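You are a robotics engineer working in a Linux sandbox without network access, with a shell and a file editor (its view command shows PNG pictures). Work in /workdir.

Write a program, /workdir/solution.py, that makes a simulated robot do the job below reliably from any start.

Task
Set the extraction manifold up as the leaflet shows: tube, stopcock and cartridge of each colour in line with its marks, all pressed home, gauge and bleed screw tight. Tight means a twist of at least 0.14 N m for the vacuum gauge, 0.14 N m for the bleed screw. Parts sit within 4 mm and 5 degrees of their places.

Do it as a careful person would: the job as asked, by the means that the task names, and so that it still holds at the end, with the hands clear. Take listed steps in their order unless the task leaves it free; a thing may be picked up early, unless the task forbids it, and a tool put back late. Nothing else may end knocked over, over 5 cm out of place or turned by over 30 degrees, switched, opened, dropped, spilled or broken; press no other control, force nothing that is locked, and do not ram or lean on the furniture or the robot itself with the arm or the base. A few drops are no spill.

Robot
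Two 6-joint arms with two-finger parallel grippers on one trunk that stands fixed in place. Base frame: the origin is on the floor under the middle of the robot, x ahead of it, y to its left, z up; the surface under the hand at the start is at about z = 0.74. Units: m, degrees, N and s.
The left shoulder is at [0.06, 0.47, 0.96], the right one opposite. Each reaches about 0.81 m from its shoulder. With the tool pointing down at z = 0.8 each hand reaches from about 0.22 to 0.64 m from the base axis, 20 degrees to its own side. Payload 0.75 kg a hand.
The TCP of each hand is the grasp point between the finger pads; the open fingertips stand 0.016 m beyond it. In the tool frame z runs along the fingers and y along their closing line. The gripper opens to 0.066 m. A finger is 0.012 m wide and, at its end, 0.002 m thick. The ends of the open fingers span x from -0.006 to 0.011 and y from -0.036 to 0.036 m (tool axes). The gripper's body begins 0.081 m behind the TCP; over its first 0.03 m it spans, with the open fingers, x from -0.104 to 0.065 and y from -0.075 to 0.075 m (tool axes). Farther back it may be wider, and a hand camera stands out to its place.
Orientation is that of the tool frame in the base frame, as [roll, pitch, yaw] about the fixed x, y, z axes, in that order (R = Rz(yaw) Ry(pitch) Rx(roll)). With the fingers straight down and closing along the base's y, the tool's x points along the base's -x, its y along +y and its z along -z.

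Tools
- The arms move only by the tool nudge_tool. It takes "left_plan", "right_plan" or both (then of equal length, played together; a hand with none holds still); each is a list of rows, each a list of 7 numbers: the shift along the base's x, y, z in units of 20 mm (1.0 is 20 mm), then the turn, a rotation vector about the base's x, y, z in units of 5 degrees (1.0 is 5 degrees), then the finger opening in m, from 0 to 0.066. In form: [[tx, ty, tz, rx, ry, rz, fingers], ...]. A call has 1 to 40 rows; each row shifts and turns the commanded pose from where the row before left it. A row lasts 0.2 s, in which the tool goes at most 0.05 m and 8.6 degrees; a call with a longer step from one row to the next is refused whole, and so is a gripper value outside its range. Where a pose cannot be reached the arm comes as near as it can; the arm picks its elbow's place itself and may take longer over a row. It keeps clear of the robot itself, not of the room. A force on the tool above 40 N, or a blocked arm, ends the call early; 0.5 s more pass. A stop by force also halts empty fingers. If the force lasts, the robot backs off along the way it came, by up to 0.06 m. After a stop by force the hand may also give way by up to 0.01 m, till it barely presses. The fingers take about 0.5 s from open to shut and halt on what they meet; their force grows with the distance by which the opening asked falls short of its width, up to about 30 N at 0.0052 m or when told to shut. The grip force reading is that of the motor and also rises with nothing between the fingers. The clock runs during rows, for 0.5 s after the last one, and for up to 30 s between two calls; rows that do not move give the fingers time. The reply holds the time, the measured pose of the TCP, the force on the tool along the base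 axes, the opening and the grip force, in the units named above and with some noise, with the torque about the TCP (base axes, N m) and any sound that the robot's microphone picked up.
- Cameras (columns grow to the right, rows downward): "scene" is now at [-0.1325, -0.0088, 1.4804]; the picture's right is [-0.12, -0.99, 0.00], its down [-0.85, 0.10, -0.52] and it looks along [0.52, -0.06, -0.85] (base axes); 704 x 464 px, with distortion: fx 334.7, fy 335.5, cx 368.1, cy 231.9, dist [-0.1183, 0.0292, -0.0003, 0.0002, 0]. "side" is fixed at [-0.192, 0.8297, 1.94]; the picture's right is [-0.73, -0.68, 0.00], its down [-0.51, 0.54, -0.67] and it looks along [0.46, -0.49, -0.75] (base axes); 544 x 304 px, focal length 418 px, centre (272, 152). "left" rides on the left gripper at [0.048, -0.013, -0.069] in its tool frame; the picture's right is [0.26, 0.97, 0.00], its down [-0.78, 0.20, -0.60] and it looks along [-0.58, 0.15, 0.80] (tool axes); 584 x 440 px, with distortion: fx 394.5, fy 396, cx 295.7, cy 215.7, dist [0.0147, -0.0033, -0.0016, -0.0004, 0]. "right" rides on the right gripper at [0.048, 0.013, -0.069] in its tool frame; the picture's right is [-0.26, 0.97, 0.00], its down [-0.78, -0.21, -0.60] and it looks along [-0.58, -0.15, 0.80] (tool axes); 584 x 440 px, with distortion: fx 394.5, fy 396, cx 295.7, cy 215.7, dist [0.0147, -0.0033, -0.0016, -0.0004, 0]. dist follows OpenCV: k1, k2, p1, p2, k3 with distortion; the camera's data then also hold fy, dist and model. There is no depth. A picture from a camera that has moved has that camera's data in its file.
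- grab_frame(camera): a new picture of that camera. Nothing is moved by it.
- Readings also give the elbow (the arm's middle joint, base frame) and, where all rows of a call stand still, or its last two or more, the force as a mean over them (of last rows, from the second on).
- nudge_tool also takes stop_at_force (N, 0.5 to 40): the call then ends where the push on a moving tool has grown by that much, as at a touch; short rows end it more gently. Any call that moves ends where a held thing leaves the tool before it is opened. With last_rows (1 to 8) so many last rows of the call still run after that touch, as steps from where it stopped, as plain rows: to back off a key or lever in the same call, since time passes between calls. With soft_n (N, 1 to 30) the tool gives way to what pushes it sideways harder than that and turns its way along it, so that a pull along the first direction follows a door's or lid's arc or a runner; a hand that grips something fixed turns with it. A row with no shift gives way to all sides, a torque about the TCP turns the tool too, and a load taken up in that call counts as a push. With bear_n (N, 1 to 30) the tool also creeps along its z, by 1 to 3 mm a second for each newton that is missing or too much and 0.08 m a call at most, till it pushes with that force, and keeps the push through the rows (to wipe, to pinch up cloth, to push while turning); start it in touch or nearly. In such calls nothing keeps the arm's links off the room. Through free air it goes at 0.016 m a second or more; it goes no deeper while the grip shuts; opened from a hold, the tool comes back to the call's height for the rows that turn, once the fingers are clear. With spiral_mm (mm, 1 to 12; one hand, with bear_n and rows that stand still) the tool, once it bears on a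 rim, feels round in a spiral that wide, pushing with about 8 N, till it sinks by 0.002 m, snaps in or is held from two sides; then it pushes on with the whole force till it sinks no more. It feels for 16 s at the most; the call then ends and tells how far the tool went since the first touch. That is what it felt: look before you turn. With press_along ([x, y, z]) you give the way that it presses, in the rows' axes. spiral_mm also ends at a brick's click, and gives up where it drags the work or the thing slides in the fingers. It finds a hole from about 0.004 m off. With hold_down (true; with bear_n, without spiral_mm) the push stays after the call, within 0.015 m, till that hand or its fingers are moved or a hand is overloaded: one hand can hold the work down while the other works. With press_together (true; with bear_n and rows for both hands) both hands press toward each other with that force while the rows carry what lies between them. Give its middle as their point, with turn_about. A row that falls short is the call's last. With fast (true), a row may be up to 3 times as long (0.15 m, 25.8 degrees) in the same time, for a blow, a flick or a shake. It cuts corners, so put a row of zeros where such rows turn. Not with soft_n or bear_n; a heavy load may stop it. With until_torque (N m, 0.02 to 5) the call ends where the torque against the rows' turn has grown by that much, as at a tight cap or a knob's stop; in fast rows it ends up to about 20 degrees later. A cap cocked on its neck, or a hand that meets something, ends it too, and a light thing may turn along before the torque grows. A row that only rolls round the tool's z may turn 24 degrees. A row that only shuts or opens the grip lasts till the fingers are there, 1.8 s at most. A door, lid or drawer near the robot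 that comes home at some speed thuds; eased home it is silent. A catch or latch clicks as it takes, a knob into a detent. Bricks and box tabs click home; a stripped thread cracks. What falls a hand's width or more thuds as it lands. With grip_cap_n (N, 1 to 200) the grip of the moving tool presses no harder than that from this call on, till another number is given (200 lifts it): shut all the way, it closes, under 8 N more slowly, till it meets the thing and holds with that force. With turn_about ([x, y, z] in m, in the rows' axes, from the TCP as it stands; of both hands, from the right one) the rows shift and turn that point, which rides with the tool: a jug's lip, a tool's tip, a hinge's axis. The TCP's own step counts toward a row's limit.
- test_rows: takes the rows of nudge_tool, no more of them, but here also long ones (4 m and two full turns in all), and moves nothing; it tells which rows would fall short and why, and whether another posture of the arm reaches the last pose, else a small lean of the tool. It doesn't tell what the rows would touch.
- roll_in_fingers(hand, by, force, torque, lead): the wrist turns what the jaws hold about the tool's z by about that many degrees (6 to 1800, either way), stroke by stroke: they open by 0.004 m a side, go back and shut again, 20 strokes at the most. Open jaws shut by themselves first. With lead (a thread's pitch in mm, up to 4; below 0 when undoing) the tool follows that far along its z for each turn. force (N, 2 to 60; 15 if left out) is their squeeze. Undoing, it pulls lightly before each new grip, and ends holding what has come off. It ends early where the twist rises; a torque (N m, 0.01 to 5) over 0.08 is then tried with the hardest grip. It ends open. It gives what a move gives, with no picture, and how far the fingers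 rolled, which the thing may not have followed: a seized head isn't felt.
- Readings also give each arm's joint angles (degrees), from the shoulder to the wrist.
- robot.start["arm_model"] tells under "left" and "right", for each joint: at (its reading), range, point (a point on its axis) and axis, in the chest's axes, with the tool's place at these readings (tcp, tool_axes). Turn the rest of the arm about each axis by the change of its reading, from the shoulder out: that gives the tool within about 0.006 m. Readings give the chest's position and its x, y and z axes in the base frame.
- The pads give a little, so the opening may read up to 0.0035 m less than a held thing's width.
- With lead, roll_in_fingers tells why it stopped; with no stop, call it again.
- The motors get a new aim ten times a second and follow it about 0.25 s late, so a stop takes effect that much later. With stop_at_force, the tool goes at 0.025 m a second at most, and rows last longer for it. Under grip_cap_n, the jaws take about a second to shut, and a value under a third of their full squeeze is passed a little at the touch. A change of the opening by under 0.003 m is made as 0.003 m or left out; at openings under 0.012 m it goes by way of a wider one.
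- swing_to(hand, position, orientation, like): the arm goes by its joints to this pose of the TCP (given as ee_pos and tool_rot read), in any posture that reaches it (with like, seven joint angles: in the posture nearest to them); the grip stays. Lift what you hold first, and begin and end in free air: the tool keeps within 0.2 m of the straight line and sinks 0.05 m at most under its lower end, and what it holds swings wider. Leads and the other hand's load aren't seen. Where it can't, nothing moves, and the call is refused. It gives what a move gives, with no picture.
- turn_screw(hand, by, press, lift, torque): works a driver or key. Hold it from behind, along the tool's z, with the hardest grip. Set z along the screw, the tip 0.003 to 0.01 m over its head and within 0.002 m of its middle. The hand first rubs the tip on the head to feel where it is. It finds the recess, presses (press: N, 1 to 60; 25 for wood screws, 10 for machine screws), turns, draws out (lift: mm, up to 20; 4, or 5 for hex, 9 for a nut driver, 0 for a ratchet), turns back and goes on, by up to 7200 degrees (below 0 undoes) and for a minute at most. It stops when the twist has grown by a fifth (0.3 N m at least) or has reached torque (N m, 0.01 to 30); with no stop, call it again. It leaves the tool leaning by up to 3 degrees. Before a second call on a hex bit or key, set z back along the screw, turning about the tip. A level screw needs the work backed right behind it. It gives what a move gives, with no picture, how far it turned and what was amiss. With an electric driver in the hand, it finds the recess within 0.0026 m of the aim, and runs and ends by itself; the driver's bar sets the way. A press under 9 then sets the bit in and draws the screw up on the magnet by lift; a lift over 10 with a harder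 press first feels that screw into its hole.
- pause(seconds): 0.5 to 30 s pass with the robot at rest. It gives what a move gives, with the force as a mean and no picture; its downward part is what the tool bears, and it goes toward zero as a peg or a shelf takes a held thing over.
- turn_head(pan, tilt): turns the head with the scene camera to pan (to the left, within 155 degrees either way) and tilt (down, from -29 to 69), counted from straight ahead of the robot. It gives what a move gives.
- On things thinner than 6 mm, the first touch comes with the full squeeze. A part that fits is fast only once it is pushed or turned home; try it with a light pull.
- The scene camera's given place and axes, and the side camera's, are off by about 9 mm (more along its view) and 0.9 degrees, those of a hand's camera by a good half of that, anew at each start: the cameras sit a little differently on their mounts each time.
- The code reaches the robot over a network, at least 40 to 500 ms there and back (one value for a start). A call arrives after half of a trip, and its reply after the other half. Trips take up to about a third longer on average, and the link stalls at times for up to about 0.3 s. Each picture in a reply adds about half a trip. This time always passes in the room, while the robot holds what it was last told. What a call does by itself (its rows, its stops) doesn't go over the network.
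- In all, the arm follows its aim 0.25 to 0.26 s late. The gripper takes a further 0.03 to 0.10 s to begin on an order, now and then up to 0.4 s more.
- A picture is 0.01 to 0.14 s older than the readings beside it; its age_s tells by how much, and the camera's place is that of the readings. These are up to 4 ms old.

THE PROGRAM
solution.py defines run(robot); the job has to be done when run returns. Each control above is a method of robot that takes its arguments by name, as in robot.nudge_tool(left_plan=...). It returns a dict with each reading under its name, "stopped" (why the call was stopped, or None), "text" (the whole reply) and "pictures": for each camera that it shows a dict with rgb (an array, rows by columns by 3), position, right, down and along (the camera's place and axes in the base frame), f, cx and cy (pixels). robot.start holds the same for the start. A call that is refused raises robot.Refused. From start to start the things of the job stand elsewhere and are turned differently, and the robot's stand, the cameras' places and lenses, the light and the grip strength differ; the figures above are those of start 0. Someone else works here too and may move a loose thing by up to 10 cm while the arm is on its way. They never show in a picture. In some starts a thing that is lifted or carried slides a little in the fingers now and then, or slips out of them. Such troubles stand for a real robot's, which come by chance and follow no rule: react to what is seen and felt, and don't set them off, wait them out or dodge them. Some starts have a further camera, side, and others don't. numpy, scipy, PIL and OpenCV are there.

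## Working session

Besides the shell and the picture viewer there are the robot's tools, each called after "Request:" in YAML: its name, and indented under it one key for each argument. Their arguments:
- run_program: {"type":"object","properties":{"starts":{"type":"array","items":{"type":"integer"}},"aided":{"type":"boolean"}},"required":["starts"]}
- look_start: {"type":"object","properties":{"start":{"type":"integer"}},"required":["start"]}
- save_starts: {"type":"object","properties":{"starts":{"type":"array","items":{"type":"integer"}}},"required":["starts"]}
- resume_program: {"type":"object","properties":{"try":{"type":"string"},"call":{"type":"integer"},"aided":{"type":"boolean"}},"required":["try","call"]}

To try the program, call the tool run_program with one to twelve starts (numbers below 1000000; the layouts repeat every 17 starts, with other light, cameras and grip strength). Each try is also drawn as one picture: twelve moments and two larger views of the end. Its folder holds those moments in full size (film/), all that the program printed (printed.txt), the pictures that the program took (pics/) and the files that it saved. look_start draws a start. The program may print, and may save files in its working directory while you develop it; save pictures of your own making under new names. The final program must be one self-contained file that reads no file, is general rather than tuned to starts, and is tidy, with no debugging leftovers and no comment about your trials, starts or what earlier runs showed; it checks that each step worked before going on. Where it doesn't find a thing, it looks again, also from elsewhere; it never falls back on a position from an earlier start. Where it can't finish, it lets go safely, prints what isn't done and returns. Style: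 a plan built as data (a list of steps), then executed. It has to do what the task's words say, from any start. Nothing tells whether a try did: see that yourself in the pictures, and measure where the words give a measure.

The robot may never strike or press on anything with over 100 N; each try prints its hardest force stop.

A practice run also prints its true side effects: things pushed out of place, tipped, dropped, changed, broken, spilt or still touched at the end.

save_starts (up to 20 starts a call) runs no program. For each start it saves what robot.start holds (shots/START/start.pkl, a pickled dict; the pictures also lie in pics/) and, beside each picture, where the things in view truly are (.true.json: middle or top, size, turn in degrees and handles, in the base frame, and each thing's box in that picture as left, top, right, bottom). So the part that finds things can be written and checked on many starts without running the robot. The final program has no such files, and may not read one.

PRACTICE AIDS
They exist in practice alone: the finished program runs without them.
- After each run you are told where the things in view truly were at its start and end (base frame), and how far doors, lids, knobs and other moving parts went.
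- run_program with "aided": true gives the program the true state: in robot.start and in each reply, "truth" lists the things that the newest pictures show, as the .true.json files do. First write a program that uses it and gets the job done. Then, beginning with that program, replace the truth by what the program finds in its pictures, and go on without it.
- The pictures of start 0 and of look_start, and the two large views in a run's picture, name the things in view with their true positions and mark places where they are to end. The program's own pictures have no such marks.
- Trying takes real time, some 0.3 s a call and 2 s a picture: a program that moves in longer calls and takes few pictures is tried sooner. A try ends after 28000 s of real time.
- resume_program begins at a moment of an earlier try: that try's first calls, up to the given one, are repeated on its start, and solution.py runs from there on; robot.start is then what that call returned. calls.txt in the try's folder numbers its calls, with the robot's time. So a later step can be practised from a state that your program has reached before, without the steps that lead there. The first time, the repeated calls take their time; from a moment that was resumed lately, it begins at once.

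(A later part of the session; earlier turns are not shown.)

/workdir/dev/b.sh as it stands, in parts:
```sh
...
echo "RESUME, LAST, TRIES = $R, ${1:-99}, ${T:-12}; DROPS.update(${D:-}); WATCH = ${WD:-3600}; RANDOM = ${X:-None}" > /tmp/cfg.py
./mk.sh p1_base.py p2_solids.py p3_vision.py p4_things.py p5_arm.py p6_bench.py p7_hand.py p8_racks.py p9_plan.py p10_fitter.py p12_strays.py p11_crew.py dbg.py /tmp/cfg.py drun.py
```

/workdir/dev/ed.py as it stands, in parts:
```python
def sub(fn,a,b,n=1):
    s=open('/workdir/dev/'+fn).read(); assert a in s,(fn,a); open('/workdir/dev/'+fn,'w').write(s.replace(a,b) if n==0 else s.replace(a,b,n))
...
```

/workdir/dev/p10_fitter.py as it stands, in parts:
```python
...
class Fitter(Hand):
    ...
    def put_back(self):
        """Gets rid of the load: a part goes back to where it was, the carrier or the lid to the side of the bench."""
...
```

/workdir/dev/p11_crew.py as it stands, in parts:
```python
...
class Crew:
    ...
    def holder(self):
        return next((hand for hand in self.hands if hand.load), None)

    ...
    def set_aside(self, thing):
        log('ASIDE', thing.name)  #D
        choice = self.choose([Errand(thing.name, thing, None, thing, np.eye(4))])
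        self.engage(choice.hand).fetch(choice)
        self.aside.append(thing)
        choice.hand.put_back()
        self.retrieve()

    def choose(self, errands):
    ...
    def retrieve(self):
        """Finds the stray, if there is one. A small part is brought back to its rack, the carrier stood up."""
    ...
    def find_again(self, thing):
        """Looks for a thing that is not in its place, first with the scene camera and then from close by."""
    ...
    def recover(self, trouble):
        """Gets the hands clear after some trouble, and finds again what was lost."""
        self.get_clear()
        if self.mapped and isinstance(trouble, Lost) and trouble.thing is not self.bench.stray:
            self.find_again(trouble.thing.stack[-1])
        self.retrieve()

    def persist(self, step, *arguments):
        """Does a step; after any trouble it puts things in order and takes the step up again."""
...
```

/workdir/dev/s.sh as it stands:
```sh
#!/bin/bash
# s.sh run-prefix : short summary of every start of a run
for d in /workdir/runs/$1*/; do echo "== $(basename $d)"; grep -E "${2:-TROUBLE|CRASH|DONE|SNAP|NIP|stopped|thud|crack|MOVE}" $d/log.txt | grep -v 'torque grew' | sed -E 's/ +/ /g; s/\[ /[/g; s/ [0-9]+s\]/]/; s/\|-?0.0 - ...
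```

```bash
cd /workdir/dev; W=170 ./s.sh 053_start103 'TROUBLE|CRASH|DONE|stopped|thud|crack|ASIDE|FOUND|RESCUE|SPOT|MOVE' | head -30; cat p9_plan.py
```

```text
== 053_start103
[37] ASIDE carrier
[47] SPOT (600.0 420.0 15.0)
[48] nudge l 33 go<travel<set_down<put_back F [-10.1 8.8 -2.5] w0.0 z927.5 stopped in row 6 (left hand): the held thing left the tool; the commanded pose is now the measu
[48] TROUBLE Trouble the carrier has slipped out of the fingers @ send:1814<glide:947<_glide:2859<go:988<travel:1411<set_down:1946<put_back:1965<set_aside:2610<bring_tank
[53] FOUND carrier (438.0 91.5 740.5|-0.0 0.2 -90.5) lean 0 centre [0.435 0.092 0.785]
[53] ASIDE lid
[63] SPOT (480.0 -480.0 105.0)
[75] FOUND lid (477.6 -480.1 744.0|1.1 1.2 104.6) lean 1 centre [0.484 -0.474 0.781]
[75] TROUBLE Trouble there is no way to bring the tank within reach @ bring_tank:2596
[75] TROUBLE Trouble there is no way to bring the tank within reach @ bring_tank:2596
[75] TROUBLE Trouble there is no way to bring the tank within reach @ bring_tank:2596
[75] TROUBLE Trouble there is no way to bring the tank within reach @ bring_tank:2596
[75] TROUBLE Trouble there is no way to bring the tank within reach @ bring_tank:2596
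[75] TROUBLE Trouble there is no way to bring the tank within reach @ bring_tank:2596
[75] TROUBLE Trouble there is no way to bring the tank within reach @ bring_tank:2596
[75] TROUBLE Trouble there is no way to bring the tank within reach @ bring_tank:2596
[75] TROUBLE Trouble there is no way to bring the tank within reach @ bring_tank:2596
[75] TROUBLE Trouble there is no way to bring the tank within reach @ bring_tank:2596
[75] TROUBLE Trouble there is no way to bring the tank within reach @ bring_tank:2596
# ----------------------------------------------------------------------------------------------
# Choosing grasps, and where the tank should stand
# ----------------------------------------------------------------------------------------------

# How high a thing is taken, how wide it is there and how far the fingers open for it (mm); from which
# sides (None if it is round) and with what tilts; how high over its seat it meets the mouth (mm).
Handling = namedtuple("Handling", "height width opening headings tilts entry")
HANDLING = {
    "carrier": Handling(53, 38, 56, (0, 180), (0, 8, 16, 24, -8, -16, -24), 89),
    "carrier's edge": Handling(0, 5, 24, (0, 180), (0, 15, 30, -15), 0),
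    "tube": Handling(67, 16, 25, None, (0, 8, 16, 24), 47),
    "lid": Handling(51, 26, 44, (0, 180), (0, 10, 20, 30, -10, -20, -30), 27),
    "gauge": Handling(30, 40, 54, None, (0, 10, 20, 30, 40, 48), 1.5),
    "bleed screw": Handling(26, 25.4, 40, None, (0, 10, 20, 30, 40, 48), 1.5),
    "stopcock": Handling(29, 12, 23, (90, 78, 102, 65, 115, -90, -65, -115), (0, 10, 20, 28, 35, 42), 8),
    "cartridge": Handling(58, 15.6, 26, None, (0, 10, 20, 28, 35, 42, 49, 56), 8),
}
HOVER = 30 * MM
# How much further than usual the pads go past a stopcock's axis, to keep off its handle.
OFF_HANDLE = 2.5 * MM
# Where the open tank may be taken by a wall: x, y, heading, the most tilt, and what a metre of way costs there.
Wall = namedtuple("Wall", "x y heading tilt price")
LONG_WALLS = [Wall(x * way, y, 90 - 90 * way, 40 if x == -100 else 28, 1 + abs(x) / 25)
              for x in (-100, -55, 0, 55, 100) for y in (-36, 36) for way in (1, -1)]
END_WALLS = [Wall(x, 0, heading, 40, 7) for x in (-137, 137) for heading in (90, -90)]
# The tank as it is when each kind of part is fetched: boxes of some length, width and height (mm).
CLOSED_TANK = (300, 78, 112), (272, 36, 146)
TANK_BULK = {"tube": [(280, 78, TANK_RIM)], "gauge": CLOSED_TANK[:1], "bleed screw": CLOSED_TANK, "stopcock": CLOSED_TANK,
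             "cartridge": (*CLOSED_TANK, (156, 20, 211))}
WALL_HEIGHT, REGRASP = 88, 0.3
# What a plan costs, whether it takes the tank the other way round, and its first move, if it has one.
Move = namedtuple("Move", "cost turned hand wall frames")


def held_at(point, heading, tilt):
    """The tool's pose when its pads hold the point (mm)."""
    return tool_pose(np.array(point) * MM, heading, tilt) @ pose(-PAD)


def opening_for(kind, start=np.eye(4)):
    """How far the fingers open for a thing; wider if they are to swivel it into a start pose as they shut."""
    return min(round(HANDLING[kind].opening + 0.011 * lean_of(start) ** 2) * MM, WIDEST)


def grips_for(kind):
    """The tool's poses in a thing's axes, each with a cost for being awkward."""
    handling = HANDLING[kind]
    for heading in handling.headings or (0,):
        for tilt in handling.tilts:
            grip, awkward = held_at((0, 0, handling.height), heading, tilt), 0.15 * (tilt / 40) ** 2 + 0.05 * (tilt < 0)
            awkward += ramp(tilt, 35, 60) ** 2
            if kind == "stopcock":
                awkward += abs(wrap(heading - 90)) / 1000
                if heading > 0:
                    grip = pose(apply(planar(0, 0, heading), (OFF_HANDLE, 0, 0))) @ grip
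            yield grip, awkward


class Stands:
    """Places and directions that a thing may have on the bench, as arrays that broadcast."""

    def __init__(self, x, y, yaw, limit=STRETCH):
        self.x, self.y, self.yaw, self.limit = x, y, yaw, limit

    @classmethod
    def at(cls, frame):
        return cls(*frame[:2, 3], yaw_of(frame))

    def place(self, point):
        cos, sin = np.cos(np.radians(self.yaw)), np.sin(np.radians(self.yaw))
        return self.x + cos * point[0] - sin * point[1], self.y + sin * point[0] + cos * point[1]

    def strain(self, hand, seat, grip, is_round=False, most_roll=150):
        """What it costs the hand to hold a thing at that seat of each stand; infinite if it cannot."""
        wrist = grip @ pose(-UP * hand.linkage.hand)
        x, y, z = hand.linkage.shoulder
        xs, ys = self.place((seat if is_round else seat @ wrist)[:3, 3])
        away = np.hypot(xs - x, ys - y) + is_round * wrist[0, 3]
        stretch = np.hypot(away, BENCH + (seat @ wrist)[2, 3] - z) / (hand.linkage.upper + hand.linkage.fore)
        roll = 0 if is_round else wrap(np.degrees(np.arctan2(ys - y, xs - x)) - self.yaw - heading_of(seat @ grip))
        return np.where((stretch < self.limit) & (np.abs(roll) < most_roll), stretch_cost(stretch), np.inf)

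    def apart(self, tool, points, size):
        """How far a hand's points are from a box (mm) at each stand, at least."""
        points, half, gap = apply(tool, points), np.array(size) * MM / 2, -np.inf
        points = points[points[:, 2] < BENCH + 2 * half[2] + 8 * MM]
        for angle in (self.yaw, self.yaw + 90, heading_of(tool), heading_of(tool) + 90):
            cos, sin, skew = np.cos(np.radians(angle)), np.sin(np.radians(angle)), np.radians(angle - self.yaw)
            along = np.multiply.outer(cos, points[:, 0]) + np.multiply.outer(sin, points[:, 1])
            middle, spread = cos * self.x + sin * self.y, half[0] * np.abs(np.cos(skew)) + half[1] * np.abs(np.sin(skew))
            gap = np.maximum(gap, np.maximum(along.min(-1) - middle, middle - along.max(-1)) - spread)
        return gap

    def room(self, free):
        """How far the tank at each stand is from the nearest place on the map that is not free."""
        distances = cv2.distanceTransform(np.pad(free, 1), cv2.DIST_L2, 5)[1:-1, 1:-1]
        distances = (distances - cv2.distanceTransform(1 - free, cv2.DIST_L2, 5)) * MAP_CELL
        least = np.inf
        for point in product(np.linspace(-0.14, 0.14, 13), (-0.039, 0, 0.039)):
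            cells = [np.rint((v - corner) / MAP_CELL).astype(int).clip(0, count - 1)
                     for v, corner, count in zip(self.place(point), MAP_CENTRE - MAP_REACH, free.shape)]
            least = np.minimum(least, distances[cells[0], cells[1]])
        return least


def footprints(things, margin=0.0):
    """The cells of the map that the things stand on."""
    covered = np.zeros(np.rint(2 * MAP_REACH / MAP_CELL).astype(int), np.uint8)
    for thing in things:
        cells = (apply(thing.frame, thing.outline(margin))[:, :2] - MAP_CENTRE + MAP_REACH) / MAP_CELL
        cv2.fillConvexPoly(covered, np.rint(cells[:, ::-1] * 16).astype(np.int32), 1, shift=4)
    return covered


def free_spots(bench, hand, grip):
    """Rated places at the side of the bench where a hand can set the carrier or the lid down, the best first."""
    xs, ys = np.arange(0.2, 0.62, 0.02), np.sign(hand.linkage.shoulder[1]) * np.arange(0.1, 0.66, 0.02)
    yaws = np.arange(0, 360, 15)
    stands = Stands(xs[:, None], ys, yaws[:, None, None], STRETCH - 0.04)
    room = stands.room(bench.ground & ~footprints(bench.things))
    inner = np.minimum(*[np.abs(stands.place((x, 0))[1]) for x in (-0.15, 0.15)])
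    costs = stands.strain(hand, lift(0.04), grip, most_roll=100) + np.where(room > 0.025, 0.1 * np.abs(ys), np.inf)
    costs = costs + 0.3 * ramp(room, 0.07, 0.025) ** 2 + ramp(inner, 0.24, 0)
    order = np.unravel_index(np.argsort(costs, None)[:np.isfinite(costs).sum()], costs.shape)
    return [(costs[k, i, j], planar(xs[i], ys[j], yaws[k], BENCH)) for k, i, j in zip(*order)]


class Errand(namedtuple("Errand", "kind source part target seat")):
    """A thing or a part of one (then source is its rack) that goes to a seat, given in the target's axes."""

    @property
    def name(self):
        return f"{self.part.colour} {self.kind}" if self.kind in BANDS else self.kind

    @property
    def start(self):
        """Where it is, in its source's axes."""
        return self.source.seat(self.part) if self.part else np.eye(4)

    @property
    def entry(self):
        """How high over its seat it meets the mouth."""
        return self.target.size[2] * MM - self.seat[2, 3] if self.target.is_rack else HANDLING[self.kind].entry * MM

    def effort(self, hands, stands):
        """What the errand costs, at best, with the tank at each stand."""
        handling, best = HANDLING[self.kind], np.inf
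        is_round, over = handling.headings is None, lift(self.entry + HOVER + STACKING[self.target.name]) @ self.seat
        start, points = self.source.frame @ self.start, hand_points(handling.opening * MM)
        for hand, (grip, awkward) in product(hands, grips_for(self.kind)):
            fetch = np.inf
            for swing in (-90, -45, 0, 45, 90) if is_round else (0,):
                tool = (planar(*start[:2, 3], hand.bearing(start[:3, 3]) + swing, start[2, 3]) if is_round else start) @ grip
                cost = max(hand.strain(tool), hand.strain(lift(0.04) @ tool))
                if np.isfinite(cost):
                    for size in TANK_BULK.get(self.kind, ()):
                        cost = cost + 2 * ramp(stands.apart(tool, points, size), 0.02, -0.03) ** 2
                    fetch = np.minimum(fetch, cost)
            if np.isfinite(fetch).any():
                best = np.minimum(best, fetch + awkward + stands.strain(hand, over, grip, is_round))
        if self.part in (GAUGE, BLEED):
            upright = held_at((0, 0, handling.height), 0, 0)
            best = best + np.minimum(*[2 * stands.strain(hand, over, upright, True) for hand in hands])
        return best


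class Stations:
    """Plans the moves of the open tank, on a grid of stands that has its present one in it."""

    def __init__(self, bench, hands):
        self.bench, self.hands, self.efforts = bench, hands, {}
        (x, y), yaw = bench.tank.frame[:2, 3], yaw_of(bench.tank.frame)
        xs, ys = [v + 0.02 * np.arange(min(round((low - v) / 0.02), 0), max(round((high - v) / 0.02), 0) + 1)
                  for v, low, high in ((x, 0.26, 0.62), (y, -0.24, 0.24))]
        self.shape = (36, len(xs), len(ys))
        self.here = [np.ravel_multi_index((k, np.abs(xs - x).argmin(), np.abs(ys - y).argmin()), self.shape)
                     for k in (0, 18)]
        limit = np.full(self.shape, STRETCH - 0.02)
        limit.flat[self.here] = STRETCH
        self.stands = Stands(xs[:, None], ys, yaw + 10.0 * np.arange(36)[:, None, None], limit)

    def frame(self, index):
        k, i, j = np.unravel_index(index, self.shape)
        return planar(self.stands.x[i, 0], self.stands.y[j], self.stands.yaw[k, 0, 0], BENCH)

    def next_move(self, phases, aside=None):
        """The first move of the best plan for phases, which are lists of errands, with one thing out of the way."""
        bench, costs = self.bench, 0.0
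        for index in reversed(range(len(phases))):
            gone = [aside] + [errand.source for phase in phases[:index] for errand in phase if not errand.part]
            obstacles = [t for t in bench.things if t not in bench.tank.stack + gone]
            room = self.stands.room(bench.ground & ~footprints(obstacles) | footprints([bench.tank]))
            empty = bench.carrier not in bench.tank.stack + gone[1:]
            costs = costs + 0.3 * ramp(room, 0.02, -0.01) ** 2 + self._cost(phases[index])
            costs, leads, holds = self._spread(costs, room, LONG_WALLS + END_WALLS * empty)
        here = min(self.here[:1 + empty], key=lambda node: costs.flat[node])
        log('COST %.2f' % costs.flat[here])  #D
        node, count, frames = leads[here], costs.size, []
        hand, wall = holds[node // count - 1] if node >= count else (None, None)
        while node >= count:
            frames.append(self.frame(node % count))
            node = leads[node]
        return Move(costs.flat[here], here != self.here[0], hand, wall, frames)

    def _cost(self, errands):
        """The cost of a phase at each stand, by the hardest errand of each kind."""
        for errand in errands:
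            if errand.name not in self.efforts:
                self.efforts[errand.name] = np.broadcast_to(errand.effort(self.hands, self.stands), self.shape)
        return sum(np.max([self.efforts[errand.name] for errand in errands if errand.kind == kind], 0)
                   for kind in {errand.kind for errand in errands})

    def _spread(self, goal_costs, room, walls):
        """The least cost from each stand on, by way of holds on the tank's walls and the moves they allow.
        Nodes are the stands, first with no hold and then with each; leads gives the next node on the way."""
        count, cells = goal_costs.size, np.arange(goal_costs.size).reshape(self.shape)
        toll = np.where(room > -0.015, 1 + 60 * ramp(room, 0.025, -0.015) ** 3, np.inf)
        holds, edges = [], []
        for hand, wall in product(self.hands, walls):
            grip = held_at((wall.x, wall.y, WALL_HEIGHT + 15), wall.heading, wall.tilt)
            strain = self.stands.strain(hand, np.eye(4), grip, most_roll=115)
            rate = (toll * (wall.price + 3 * strain)).ravel()
            holds.append((hand, wall))
            first, able = len(holds) * count, np.flatnonzero(np.isfinite(rate))
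            edges += [(able + first, able, REGRASP + strain.flat[able]), (able, able + first, np.full(len(able), 1e-6))]
            for step in ((1, 0, 0), (0, 1, 0), (0, 0, 1), (0, 1, 1), (0, 1, -1)):
                others = np.roll(np.pad(cells, ((0, 0), (1, 1), (1, 1)), constant_values=-1), step, (0, 1, 2))
                others = others[:, 1:-1, 1:-1].ravel()[able]
                joined = (others >= 0) & np.isfinite(rate[others])
                ends = able[joined], others[joined]
                weights = 0.01 * np.linalg.norm(step) * (rate[ends[0]] + rate[ends[1]])
                edges += [(ends[0] + first, ends[1] + first, weights), (ends[1] + first, ends[0] + first, weights)]
        goal, goals = (len(holds) + 1) * count, np.flatnonzero(np.isfinite(goal_costs))
        edges.append((np.full(len(goals), goal), goals, goal_costs.flat[goals] + 1e-6))
        sources, targets, weights = map(np.concatenate, zip(*edges))
        costs, leads = dijkstra(csr_matrix((weights, (sources, targets)), (goal + 1, goal + 1)), indices=goal,
                                return_predecessors=True)
        return costs[:count].reshape(self.shape), np.where(leads == goal, -1, leads), holds


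def errands_for(bench):
    """For each kind of thing, the errands that are still to be done."""
    errands = {kind: [] for kind in HANDLING}
    for thing in (bench.carrier, bench.lid):
        if thing not in bench.tank.stack:
            errands[thing.name].append(Errand(thing.name, thing, None, bench.tank, lift(STACKING[thing.name])))
    for rack in bench.racks:
        for part in rack.holds:
            target = bench.carrier if part.kind == "tube" else bench.lid
            errands[part.kind].append(Errand(part.kind, rack, part, target, seat_for(part)))
    return errands
```

```bash
cd /workdir/dev; cat p7_hand.py; cat p13_run.py
```

```text
# ----------------------------------------------------------------------------------------------
# The hands: arms that see
# ----------------------------------------------------------------------------------------------

STRETCH, MOVED = 0.975, 15 * MM
# What the robot keeps its hands out of: its base, and a radius round each arm's pedestal.
BASE_FRONT, BASE_TOP, PEDESTAL = 0.168, 0.835, 0.12
PAD = np.array([2, 0, 6]) * MM
# Slack of a fit (mm, degrees) and its searches (pixels): before the arm's errors are known, at the first
# look after a long way, and at a look soon after another.
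ROUGH_LOOK = {"slack": (12, 12, 6, 2, 2, 4), "searches": (48, 16, 6, 4)}
FIRST_LOOK = {"slack": (8, 8, 2, 0.5, 0.5, 3), "searches": (32, 10, 6, 4)}
NEXT_LOOK = {"slack": (1.5, 1.5, 1.2, 0.3, 0.3, 0.5), "searches": (14, 6, 4)}
# The same for a load that has kept its place in the fingers, and for one that has slid.
HELD = {"slack": (2, 1.2, 2, 1.2, 3, 6), "searches": (16, 6, 4)}
SLID = {"slack": (5, 1.2, 8, 1.2, 10, 10), "searches": (56, 16, 6, 4)}
# The angles by which a kind of part may have spun round its own axis unnoticed.
SPINS = {"stopcock": (-22, 22, -45, 45, -68, 68)}
# A thing in the hand: its pose in the tool's axes, as last seen and as it was taken.
Load = namedtuple("Load", "model grip taken spins", defaults=[()])


@lru_cache
def hand_points(opening):
    """Points all over the fingers and the front of the gripper, in the tool's axes."""
    points = []
    for z in np.arange(16, -61, -5.0):
        half, thick = min(5 + 0.28 * (16 - z), 17.6) + 10 * (z < -32), min(1.7 + 0.436 * (16 - z), 26)
        middle = max(3.5 - 0.078 * (16 - z), 0)
        points += [(middle + x, side * (opening / MM / 2 + y), z)
                   for side in (1, -1) for x in (-half, 0, half) for y in (0.1 * (16 - z), thick)]
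    rail = [(x, z) for x in (-22, 0, 22) for z in (-75, -100)]
    camera = (35, -78), (48, -70), (61, -71), (68, -87)
    housing = (-40, -87), (-60, -92), (-80, -95), (-105, -97), (-120, -120)
    for profile, half in ((rail, 77), (camera, 32), (housing, 28), (((-42, -145), (42, -145)), 42)):
        points += [(x, y, z) for x, z in profile for y in np.linspace(-half, half, half // 6)]
    return np.array(points) * MM


def stretch_cost(stretch):
    return sum(weight * np.maximum(excess, 0) ** 2
               for weight, excess in ((30, stretch - 0.9), (300, stretch - 0.945), (10, 0.42 - stretch)))


def sound(fit):
    """Whether a fit is borne out all round, or else mostly, with the thing just where it was expected."""
    if fit.support > 0.6 and np.linalg.norm(fit.change[:3]) < (6 if fit.support > 0.75 else 2) * MM:
        return fit.weakest > 0.1 and fit.doubt < 3 * MM
    return fit.support > 0.45 and fit.weakest > 0.25 and fit.doubt < 2.5 * MM


def likeliest(fits):
    """The first of the fits, unless another is clearly better."""
    return max(fits, key=lambda fit: fit.support + 0.1 * (fit is fits[0]))


class Hand(Arm):
    """An arm with a camera, which keeps the map up to date."""

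    def __init__(self, robot, side, bench):
        super().__init__(robot, side)
        self.bench = bench
        self.load = None
        self.mount, self.bench_colour, self.mount_support = None, None, 0.0
        self.calibrate(robot.start["pictures"][side])

    def calibrate(self, data):
        """Learns from a picture of the open fingers how the camera really sits on the hand."""
        picture = Picture(data)
        picture.frame = inverse(self.tool) @ picture.frame
        fit = Fit(picture, fingers(WIDEST), [], np.eye(4), (8, 8, 8, 0.7, 0.7, 0.7), searches=(64, 24, 8, 4))
        if fit.support >= self.mount_support:
            self.mount, self.bench_colour = inverse(fit.frame) @ picture.frame, picture.bench
            self.mount_support = fit.support

    def stretch(self, targets):
        return self.linkage.stretch(np.asarray(targets))

    def distance(self, frame):
        return np.linalg.norm(frame[:3, 3] - self.linkage.shoulder)

    def bearing(self, place):
        """The heading from the shoulder to a place."""
        x, y = place[:2] - self.linkage.shoulder[:2]
        return np.degrees(np.arctan2(y, x))

    # Seeing

    def grab(self):
        reply = self.robot.grab_frame(camera=self.side)
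        self.listen(reply)
        return reply["pictures"][self.side]

    def picture(self):
        return Picture(self.grab(), self.tool @ self.mount, self.bench_colour)

    def scene(self, without):
        """What the camera may see besides one model."""
        scene = [(fingers(self.width), self.tool)]
        scene += [(t.model, t.frame) for t in self.bench.things if np.linalg.norm((t.frame - self.tool)[:3, 3]) < 0.55]
        if self.load:
            scene.append((self.load.model, self.tool @ self.load.grip))
        return [(model, frame) for model, frame in scene if model is not without]

    def find(self, picture, thing, focus=(0, 0, 0), manner=FIRST_LOOK, others=()):
        """The fit of a thing at its place on the map or else some way from it, if there is a sound one. The
        edges of a row of marks or parts also fit one step along the row, but their colours don't."""
        others = self.scene(thing.model) + list(others)

        def true(fit):
            return sound(fit) and (fit.support > 0.85 or not miscoloured(picture, thing.model, fit.frame, others))

        fits = [Fit(picture, thing.model, others, thing.frame, pivot=focus, **manner)]
        if thing is self.bench.stray:
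            return fits[0] if sound(fits[0]) or fits[0].weakest > 0.55 else None
        if fits[0].support < 0.8 or not true(fits[0]):
            guesses = search_bench(picture, kinds_in(picture), thing.probes, thing.frame[:2, 3], (0.12, 0.12),
                                   yaw_of(thing.frame) + np.arange(-30, 31, 3), 3 * MM, base=thing.frame[2, 3])
            manner = dict(manner, searches=FIRST_LOOK["searches"])
            fits += [Fit(picture, thing.model, others, guess, pivot=focus, **manner) for _, guess in guesses]
        fits = [fit for fit in fits if true(fit)]
        return likeliest(fits) if fits else None

    def settle(self, thing, seen, focus=(0, 0, 0)):
        """Moves a thing on the map to where it is seen, and tells how far that is. Its height is known,
        and corrects the hand's."""
        was, now, swing = apply(thing.frame, focus), apply(seen, focus), yaw_of(seen @ inverse(thing.frame))
        self.correct(self.offsets, self.shift + UP * (was - now)[2])
        thing.move_to(planar(*now[:2], swing, was[2]) @ pose(-was) @ thing.frame)
        return np.linalg.norm((now - was)[:2]) + 0.1 * abs(np.radians(swing))

    def glance(self, thing, focus):
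        """Follows the load in the hand, and a thing if it shows well where the map has it. Returns the fit."""
        picture = self.picture()
        if self.load:
            self.regard_load(picture)
        fit = Fit(picture, thing.model, self.scene(thing.model), thing.frame, pivot=focus, **NEXT_LOOK)
        if sound(fit):
            self.settle(thing, fit.frame, focus)
            picture.frame = self.tool @ self.mount
        return fit

    def look(self, thing, focus=(0, 0, 0), first=False):
        """Places the thing anew on the map, and the load in the hand, from one picture, which it returns."""
        if first:
            picture = self.picture()
            if self.load:
                self.regard_load(picture)
        else:
            fit = self.glance(thing, focus)
            picture = fit.matches.picture
            if sound(fit) or fit.matches.count < 100:
                return picture
        fit = self.find(picture, thing, focus)
        if not fit:
            raise Lost(thing)
        if self.settle(thing, fit.frame, focus) > MOVED:
            raise Moved(f"the {thing.name} has moved")
        picture.frame = self.tool @ self.mount
        return picture

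    def regard_load(self, picture):
        """Sees how the load sits now; it can slide and turn in the plane of the pads, and roll between them.
        Tells whether it was made out."""
        model, grip, taken, spins = self.load

        def fit_at(guess, manner):
            return Fit(picture, model, self.scene(model), self.tool @ guess, pivot=apply(inverse(guess), PAD),
                       axes=spin(2, np.radians(heading_of(inverse(guess)))), **manner)

        fits = [fit_at(taken, HELD)]
        if fits[0].weakest < 0.4:
            fits.append(fit_at(taken, SLID))
        if max(fit.weakest for fit in fits) < 0.22:
            fits += [fit_at(taken @ planar(0, 0, angle), HELD) for angle in spins]
        fit = likeliest(fits)
        if fit.support > 0.35:
            was, pads = grip, apply(inverse(taken), PAD)  #D
            grip = inverse(self.tool) @ fit.frame
            if np.linalg.norm((apply(grip, pads) - apply(was, pads))) > 2.5 * MM or np.linalg.norm(turn_vector((inverse(was) @ grip)[:3, :3])) > 0.07: log('SLIDE', _who(), fmt(inverse(was @ pose(pads)) @ grip @ pose(pads)), 's%.2f' % fit.support)  #D
            self.load = Load(model, grip, taken if fit is fits[0] else grip, spins)
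        return fit.support > 0.35

    def stance(self, picture, thing, part, slack):
        """How a part stands to its seat on a thing; None if it is not seen there."""
        seat = thing.frame @ thing.seat(part)
        with thing.lacking(part):
            fit = likeliest([Fit(picture, Model(part_solids(part)), self.scene(None), seat @ planar(0, 0, angle), slack,
                                 searches=(24, 10, 6, 4)) for angle in (0, *SPINS.get(part.kind, ()))])
        log('CHECK', thing.name, part.kind, fmt(inverse(seat) @ fit.frame), 's%.2f' % fit.support)  #D
        return inverse(seat) @ fit.frame if fit.support > 0.35 else None

    def view(self, place, heading, tilt, distance):
        """A pose from which the place shows just beyond the gap between the fingertips."""
        ray = unit(np.array([20, 0, 16]) * MM - self.mount[:3, 3])
        return self.within_reach(tool_pose(place, heading, tilt) @ pose(-self.mount[:3, 3] - distance * ray))

    # Moving

    def within_reach(self, target):
        """The target, drawn toward the shoulder, set more upright and rolled back as far as need be."""
        for _ in range(120):
            excess = self.linkage.excess(self.linkage.joints(target))
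            if self.stretch(target) > STRETCH:
                target = pose(unit((self.linkage.shoulder - target[:3, 3]) * (1, 1, 0)) * 5 * MM) @ target
            elif excess[3:].any():
                swing = np.cross(UP, target[:3, 2]) if excess[3:5].any() else UP * np.sign(excess[5])
                target = pose(target[:3, 3], turn(0.03 * unit(swing)) @ target[:3, :3])
            else:
                break
        return target

    def strain(self, target):
        """What it costs the arm to be at the target; infinite if it cannot, or if the hand would meet the robot."""
        joints, stretch = self.linkage.joints(target), self.stretch(target)
        if stretch > STRETCH + 0.01 or self.linkage.excess(joints).any():
            return np.inf
        if target[0, 3] < 0.4:
            points = apply(target, hand_points(0.03))
            on_base = (points[:, 0] < BASE_FRONT) & (points[:, 2] < BASE_TOP)
            if on_base.any() or np.linalg.norm(points[:, :2] - self.linkage.shoulder[:2], axis=1).min() < PEDESTAL:
                return np.inf
        return stretch_cost(stretch) + 0.03 * joints[5] ** 2 + 0.3 * ramp(np.degrees(joints[4]), 28, 10) ** 2

    def clearance(self, tools, points):
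        """How near the points, given in the tool's axes, come to the bench or to a thing on it, up to 45 mm."""
        return self.bench.gaps(np.vstack([apply(tool, points) for tool in tools]), 45 * MM).min()

    @property
    def points(self):
        """Points all over the hand and its load."""
        carried = [apply(self.load.grip, self.load.model.edges(UP)[0][::4])] if self.load else []
        return np.vstack([hand_points(self.opening), *carried])

    def vantage(self, hover, place):
        """The camera looks forward past the fingertips, so it sees a place below from some way back, and with
        the tool not too flat. Returns such a pose, and one over the hover pose that it can go straight on to."""
        points, backward = self.points, apply(planar(0, 0, heading_of(hover)), (-1, 0, 0))
        steeper = pose(rotation=spin(1, max(np.arcsin(-hover[:3, 2] @ backward) - np.radians(32), 0)))
        for height in np.arange(0, 0.09, 0.01):
            over = lift(height) @ hover
            for back in np.arange(0.01, 0.13, 0.01):
                view = pose(back * backward) @ over @ steeper
                x, _, z = apply(inverse(view), place) - self.mount[:3, 3]
                if -x > 0.42 * z:
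                    break
            if self.clearance(self.linkage.between(over, view, 10 * MM), points) > 8 * MM:
                break
        return self.within_reach(view), self.within_reach(over)

    def travel(self, target, within=4 * MM):
        """Goes to the target, rising as far as it takes to pass over everything on the way."""
        start, points = self.tool, self.points
        lowest = max(start[2, 3], target[2, 3])
        for height in np.arange(lowest, max(BENCH + 0.4, lowest + MM), 0.015):
            ends = [self.within_reach(lift(height - end[2, 3]) @ end) for end in (start, target)]
            route = [self.within_reach(tool) for tool in self.linkage.route(*ends)]
            if self.clearance(route, points) > 18 * MM:
                break
        self.go(*route, target, within=within, step=40 * MM)

    @property
    def parking(self):
        x, y, _ = self.linkage.shoulder
        return tool_pose((x + 0.24, y, BENCH + 0.29), 0)

    @property
    def parked(self):
        return self.miss(self.parking) < 30 * MM

    def park(self):
        if not self.parked:
            self.travel(self.parking, within=25 * MM)
def run(robot):
    crew = Crew(robot)
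    for index, (words, step, *arguments) in enumerate(PLAN):
        try:
            crew.persist(step, *arguments)
        except Hopeless as reason:
            crew.give_up()
            print(f"Giving up: {reason}. Not done:", "; ".join(words for words, *_ in PLAN[index:-1]))
            return
        print(f"Done: {words}")
```

```bash
cd /workdir/dev; mkdir -p bak15; cp p*.py bak15/; cat > /tmp/e.py <<'EOF'
from ed import *
sub('p11_crew.py', """        self.aside.append(thing)
        choice.hand.put_back()
        self.retrieve()""", """        choice.hand.put_back()
        self.aside.append(thing)
        self.retrieve()""")
sub('p11_crew.py', """            self.find_again(trouble.thing.stack[-1])
        self.retrieve()""", """            self.find_again(trouble.thing.stack[-1])
        if self.holder and self.holder.choice.errand.target is self.holder.choice.errand.source:
            self.holder.put_back()
        self.retrieve()""")
EOF
PYTHONPATH=.:$PYTHONPATH python /tmp/e.py; cat fin.sh b.sh mk.sh; cat p1_base.py p2_solids.py
```

```text
#!/bin/bash
# clean build -> /workdir/solution.py
cd /workdir/dev; python - <<'P'
parts='p1_base p2_solids p3_vision p4_things p5_arm p6_bench p7_hand p8_racks p9_plan p10_fitter p12_strays p11_crew p13_run'.split()
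text='\n\n\n'.join(''.join(l for l in open(p+'.py') if not l.rstrip().endswith('#D')).strip('\n') for p in parts)+'\n'
open('/workdir/solution.py','w').write(text)
P
python -m py_compile /workdir/solution.py; python names.py /workdir/solution.py; wc -l /workdir/solution.py; grep -nE '\b(log|truth|rel|fmt|checkpoint)\(' /workdir/solution.py | grep -v 'np.log'
#!/bin/bash
# [D='{"red tube":[12]}'] [X='3,["tube","lid"]'] [T=tries] b.sh [last step] [run call] -> dev solution.py
cd /workdir/dev; R=None; [ -n "$2" ] && R="'$(ls -d /workdir/runs/$2*/ | tail -1)ck$3.pkl'"
echo "RESUME, LAST, TRIES = $R, ${1:-99}, ${T:-12}; DROPS.update(${D:-}); WATCH = ${WD:-3600}; RANDOM = ${X:-None}" > /tmp/cfg.py
./mk.sh p1_base.py p2_solids.py p3_vision.py p4_things.py p5_arm.py p6_bench.py p7_hand.py p8_racks.py p9_plan.py p10_fitter.py p12_strays.py p11_crew.py dbg.py /tmp/cfg.py drun.py
#!/bin/bash
# mk.sh parts... -> solution.py
cd /workdir/dev; python - "$@" <<'P'
import sys
open('/workdir/solution.py','w').write('\n\n\n'.join(open(p).read().strip('\n') for p in sys.argv[1:])+'\n')
P
python -m py_compile /workdir/solution.py
python names.py /workdir/solution.py
"""Sets up a vacuum extraction manifold with a two-armed robot.

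The arms are soft and their readings are only roughly true, so every grasp and every insertion
is steered by the hand's own camera: solid models of the parts are fitted to the edges in its
pictures. The scene camera supplies a map of the bench, which is used to plan the grasps and to
slide the tank to where the working arm reaches it.
"""
from collections import namedtuple
from contextlib import contextmanager, suppress
from functools import lru_cache
from itertools import islice, product

import cv2
import numpy as np
from scipy.optimize import least_squares, linear_sum_assignment
from scipy.sparse import csr_matrix
from scipy.sparse.csgraph import dijkstra
from scipy.spatial import ConvexHull
from scipy.spatial.distance import cdist
from scipy.spatial.transform import Rotation

MM = 0.001
BENCH = 0.74
UP = np.array([0.0, 0.0, 1.0])
COLOURS = ("red", "yellow", "green", "blue", "purple")


class Trouble(Exception):
    """A step could not be done."""


class Hopeless(Exception):
    """A step cannot be done, however often it is tried."""


class Lost(Trouble):
    """A thing is not where the map has it."""

    def __init__(self, thing):
        super().__init__(f"the {thing.name} was not found")
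        self.thing = thing


class Moved(Trouble):
    """A thing has turned up in another place, so that the way to it must be planned anew."""


# ----------------------------------------------------------------------------------------------
# Poses: 4 x 4 matrices, metres and degrees
# ----------------------------------------------------------------------------------------------

def turn(vector):
    return cv2.Rodrigues(np.asarray(vector, float))[0]


def turn_vector(matrix):
    return Rotation.from_matrix(matrix).as_rotvec()


def pose(place=(0, 0, 0), rotation=None):
    result = np.eye(4)
    result[:3, 3] = place
    if rotation is not None:
        result[:3, :3] = rotation
    return result


def planar(x, y, yaw, z=0.0):
    return pose((x, y, z), turn(UP * np.radians(yaw)))


def lift(height):
    return pose(UP * height)


def inverse(frame):
    rotation = frame[:3, :3].T
    return pose(-rotation @ frame[:3, 3], rotation)


def apply(frame, points):
    return np.asarray(points, float) @ frame[:3, :3].T + frame[:3, 3]


def yaw_of(frame):
    return np.degrees(np.arctan2(frame[1, 0], frame[0, 0]))


def lean_of(frame):
    return np.degrees(np.arccos(np.clip(frame[2, 2], -1, 1)))


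def wrap(angle):
    return (angle + 180) % 360 - 180


def unit(vectors):
    return vectors / (np.linalg.norm(vectors, axis=-1, keepdims=True) + 1e-12)


def tool_pose(place, heading, tilt=0.0):
    """The tool pointing down, then leant by tilt so that it points toward the heading."""
    leant = turn((0, -np.radians(tilt), 0)) @ np.diag([-1.0, 1.0, -1.0])
    return pose(place, turn(UP * np.radians(heading)) @ leant)


# ----------------------------------------------------------------------------------------------
# Solid models
# ----------------------------------------------------------------------------------------------

# How each material looks, as a multiple of the bench's red, green and blue, and how opaque it is.
LOOKS = {
    "white": (1.20, 1.27, 1.42, 1.0),
    "grey": (0.60, 0.63, 0.70, 1.0),
    "dark": (0.41, 0.45, 0.54, 1.0),
    "black": (0.22, 0.23, 0.27, 1.0),
    "finger": (0.16, 0.17, 0.19, 1.0),
    "brass": (0.80, 0.62, 0.17, 1.0),
    "clear": (0.62, 0.68, 0.78, 0.65),
    "glass": (0.62, 0.82, 0.85, 0.14),
    "glass edges": (1.0, 1.0, 1.0, 0.0),
    "red": (1.10, 0.38, 0.40, 1.0),
    "yellow": (1.30, 1.18, 0.40, 1.0),
    "green": (0.42, 0.88, 0.60, 1.0),
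    "blue": (0.42, 0.65, 1.38, 1.0),
    "purple": (0.72, 0.52, 1.18, 1.0),
}
SIDE_LIGHT = np.array([0.56, 0.53, 0.48])
EDGE_SPACING = 1.25 * MM


class Hull:
    """A convex solid with flat faces. trust tells how far a fit may rely on its edges."""

    through = 0

    def __init__(self, corners, look, trust=1.0):
        self.corners, self.look, self.trust = np.array(corners, float) * MM, look, trust
        hull = ConvexHull(self.corners)
        self.planes = hull.equations[np.unique(hull.equations.round(5), axis=0, return_index=True)[1]]
        self.lines = sorted(
            tuple(sorted(set(hull.simplices[face]) & set(hull.simplices[other])))
            for face, others in enumerate(hull.neighbors) for other in others
            if face < other and hull.equations[face, :3] @ hull.equations[other, :3] < 0.95)

    def edges(self):
        points, tangents = [], []
        for first, second in self.lines:
            start, span = self.corners[first], self.corners[second] - self.corners[first]
            count = int(np.linalg.norm(span) / EDGE_SPACING - 0.33)
            points.append(start + np.outer((np.arange(count) + 1) / (count + 1), span))
            tangents.append(np.tile(unit(span), (count, 1)))
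        return np.vstack(points), np.vstack(tangents)


class Cylinder:
    """An upright cylinder; one of no height is a printed disc or the mouth of a hole. A countersunk mouth
    shows through the last few mm of what lies over it."""

    def __init__(self, x, y, diameter, bottom, top, look, trust=1.0, through=0):
        self.flat, self.through = top == bottom, through * MM
        top += 0.05 * self.flat
        self.shape = np.array([x, y, diameter / 2, bottom, top]) * MM
        self.look, self.trust = look, trust
        x, y, radius = x * MM, y * MM, diameter / 2 * MM
        self.corners = np.array([(x + radius * np.cos(a), y + radius * np.sin(a), z * MM)
                                 for a in np.arange(8) * np.pi / 4 for z in (bottom, top)])

    def edges(self):
        x, y, radius, bottom, top = self.shape
        count = 24 if radius > 5.3 * MM else 12
        angles = np.arange(count) * 2 * np.pi / count
        outward = np.column_stack([np.cos(angles), np.sin(angles), 0 * angles])
        heights = (top,) if self.flat else (bottom, top)
        return (np.vstack([(x, y, z) + radius * outward for z in heights]),
                np.vstack([np.cross(UP, outward)] * len(heights)))

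    def outline(self, eye):
        """Points on the two lines that bound the cylinder as seen from the eye."""
        x, y, radius, bottom, top = self.shape
        count = int((top - bottom) / (1.5 * MM) - 0.33)
        toward = np.arctan2(eye[1] - y, eye[0] - x)
        spread = np.arccos(min(1.0, radius / (np.hypot(eye[0] - x, eye[1] - y) + 1e-9)))
        return np.array([(x + radius * np.cos(a), y + radius * np.sin(a), z)
                         for a in (toward - spread, toward + spread)
                         for z in np.linspace(bottom, top, max(count, 0) + 2)[1:-1]]).reshape(-1, 3)


def box(xs, ys, zs, look, trust=1.0):
    """A box between the given limits in mm; a single number stands for a width about zero."""
    xs, ys, zs = [(-v / 2, v / 2) if np.isscalar(v) else v for v in (xs, ys, zs)]
    return Hull([(x, y, z) for x in xs for y in ys for z in zs], look, trust)


class Model:
    """Solids that are fixed to one another."""

    def __init__(self, solids):
        self.solids = solids
        self.rounds = [s for s in solids if isinstance(s, Cylinder)]
        hulls = [s for s in solids if isinstance(s, Hull)]
        self.shapes = np.array([s.shape for s in self.rounds]).reshape(-1, 5)
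        most = max([len(s.planes) for s in hulls], default=1)
        self.planes = np.array([np.resize(s.planes, (most, 4)) for s in hulls]).reshape(-1, most, 4)
        self.looks = np.array([LOOKS[s.look] for s in self.rounds + hulls])
        self.corners = np.vstack([s.corners for s in solids])
        self.fixed_edges = [(*s.edges(), s) for s in solids if s.trust]
        self.marks = np.array([s.corners.mean(0) for s in solids if s.look in COLOURS and s.trust]).reshape(-1, 3)

    def edges(self, eye):
        """Points, tangents, trust and glassiness of all edges that may show from the eye."""
        found = list(self.fixed_edges)
        for solid in self.rounds:
            if solid.trust:
                points = solid.outline(eye)
                found.append((points, np.tile(UP, (len(points), 1)), solid))
        counts = [len(f[0]) for f in found]
        return (np.vstack([f[0] + f[2].through * unit(eye - f[0]) for f in found]), np.vstack([f[1] for f in found]),
                np.repeat([f[2].trust for f in found], counts),
                np.repeat([f[2].look.startswith("glass") for f in found], counts))

    def gap(self, points):
        """How far each point is from the nearest solid, at least."""
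        sideways = np.linalg.norm(points[:, None, :2] - self.shapes[:, :2], axis=2) - self.shapes[:, 2]
        rounds = np.maximum(sideways, np.maximum(self.shapes[:, 3] - points[:, 2:], points[:, 2:] - self.shapes[:, 4]))
        hulls = (self.planes[..., :3] @ points.T + self.planes[..., 3:]).max(1).T
        return np.hstack([rounds, hulls]).min(1)

    def hits(self, eye, rays, up=UP):
        """Distance to each solid along each ray (infinite for a miss), and whether it is hit from above."""
        with np.errstate(divide="ignore", invalid="ignore"):
            offset = eye[:2] - self.shapes[:, :2]
            flat = (rays[:, :2] ** 2).sum(1)[:, None] + 1e-12
            half = rays[:, :2] @ offset.T
            root = np.sqrt(half ** 2 - flat * ((offset ** 2).sum(1) - self.shapes[:, 2] ** 2))
            low, high = [(self.shapes[:, k] - eye[2]) / rays[:, 2:] for k in (3, 4)]
            side, cap = (-half - root) / flat, np.minimum(low, high)
            enter, leave = np.maximum(side, cap), np.minimum((-half + root) / flat, np.maximum(low, high))
            round_hits = np.where((enter < leave) & (enter > 0), enter, np.inf) - [s.through for s in self.rounds]
            round_tops = (cap > side) & (rays[:, 2:] < 0)
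            slope = (rays @ self.planes[..., :3].reshape(-1, 3).T).reshape(len(rays), *self.planes.shape[:2])
            reach = -(self.planes[..., :3] @ eye + self.planes[..., 3]) / slope
            entries = np.where(slope < 0, reach, -np.inf)
            enter, leave = entries.max(2), np.where(slope > 0, reach, np.inf).min(2)
            hull_hits = np.where((enter < leave) & (enter > 0), enter, np.inf)
            hull_tops = (self.planes[..., :3] @ up)[np.arange(len(self.planes)), entries.argmax(2)] > 0.8
        return np.hstack([round_hits, hull_hits]), np.hstack([round_tops, hull_tops])


def lowest(model, frame):
    return apply(frame, model.corners)[:, 2].min()


def trace(scene, eye, rays, reach=None):
    """The colour that each ray meets in a scene of (model, pose) pairs, and how much light gets
    as far as reach."""
    distances, tops, looks = [], [], []
    for model, frame in scene:
        distance, top = model.hits(apply(inverse(frame), eye), rays @ frame[:3, :3], frame[2, :3])
        met = np.isfinite(distance).any(0)
        distances.append(distance[:, met])
        tops.append(top[:, met])
        looks.append(model.looks[met])
    distances, tops, looks = np.hstack(distances), np.hstack(tops), np.vstack(looks)
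    order = np.argsort(distances, 1)[:, :9]
    distances, tops = np.take_along_axis(distances, order, 1), np.take_along_axis(tops, order, 1)
    opacity = looks[order, 3] * np.isfinite(distances)
    colours = looks[order, :3] * np.where((tops | (opacity < 1))[..., None], 1.0, SIDE_LIGHT)
    through = np.cumprod(np.column_stack([np.ones(len(rays)), 1 - opacity]), 1)
    colour = (colours * (opacity * through[:, :-1])[..., None]).sum(1) + through[:, -1:]
    if reach is None:
        return colour
    return colour, np.prod(1 - opacity * (distances < reach[:, None] - 0.4 * MM), 1)
```

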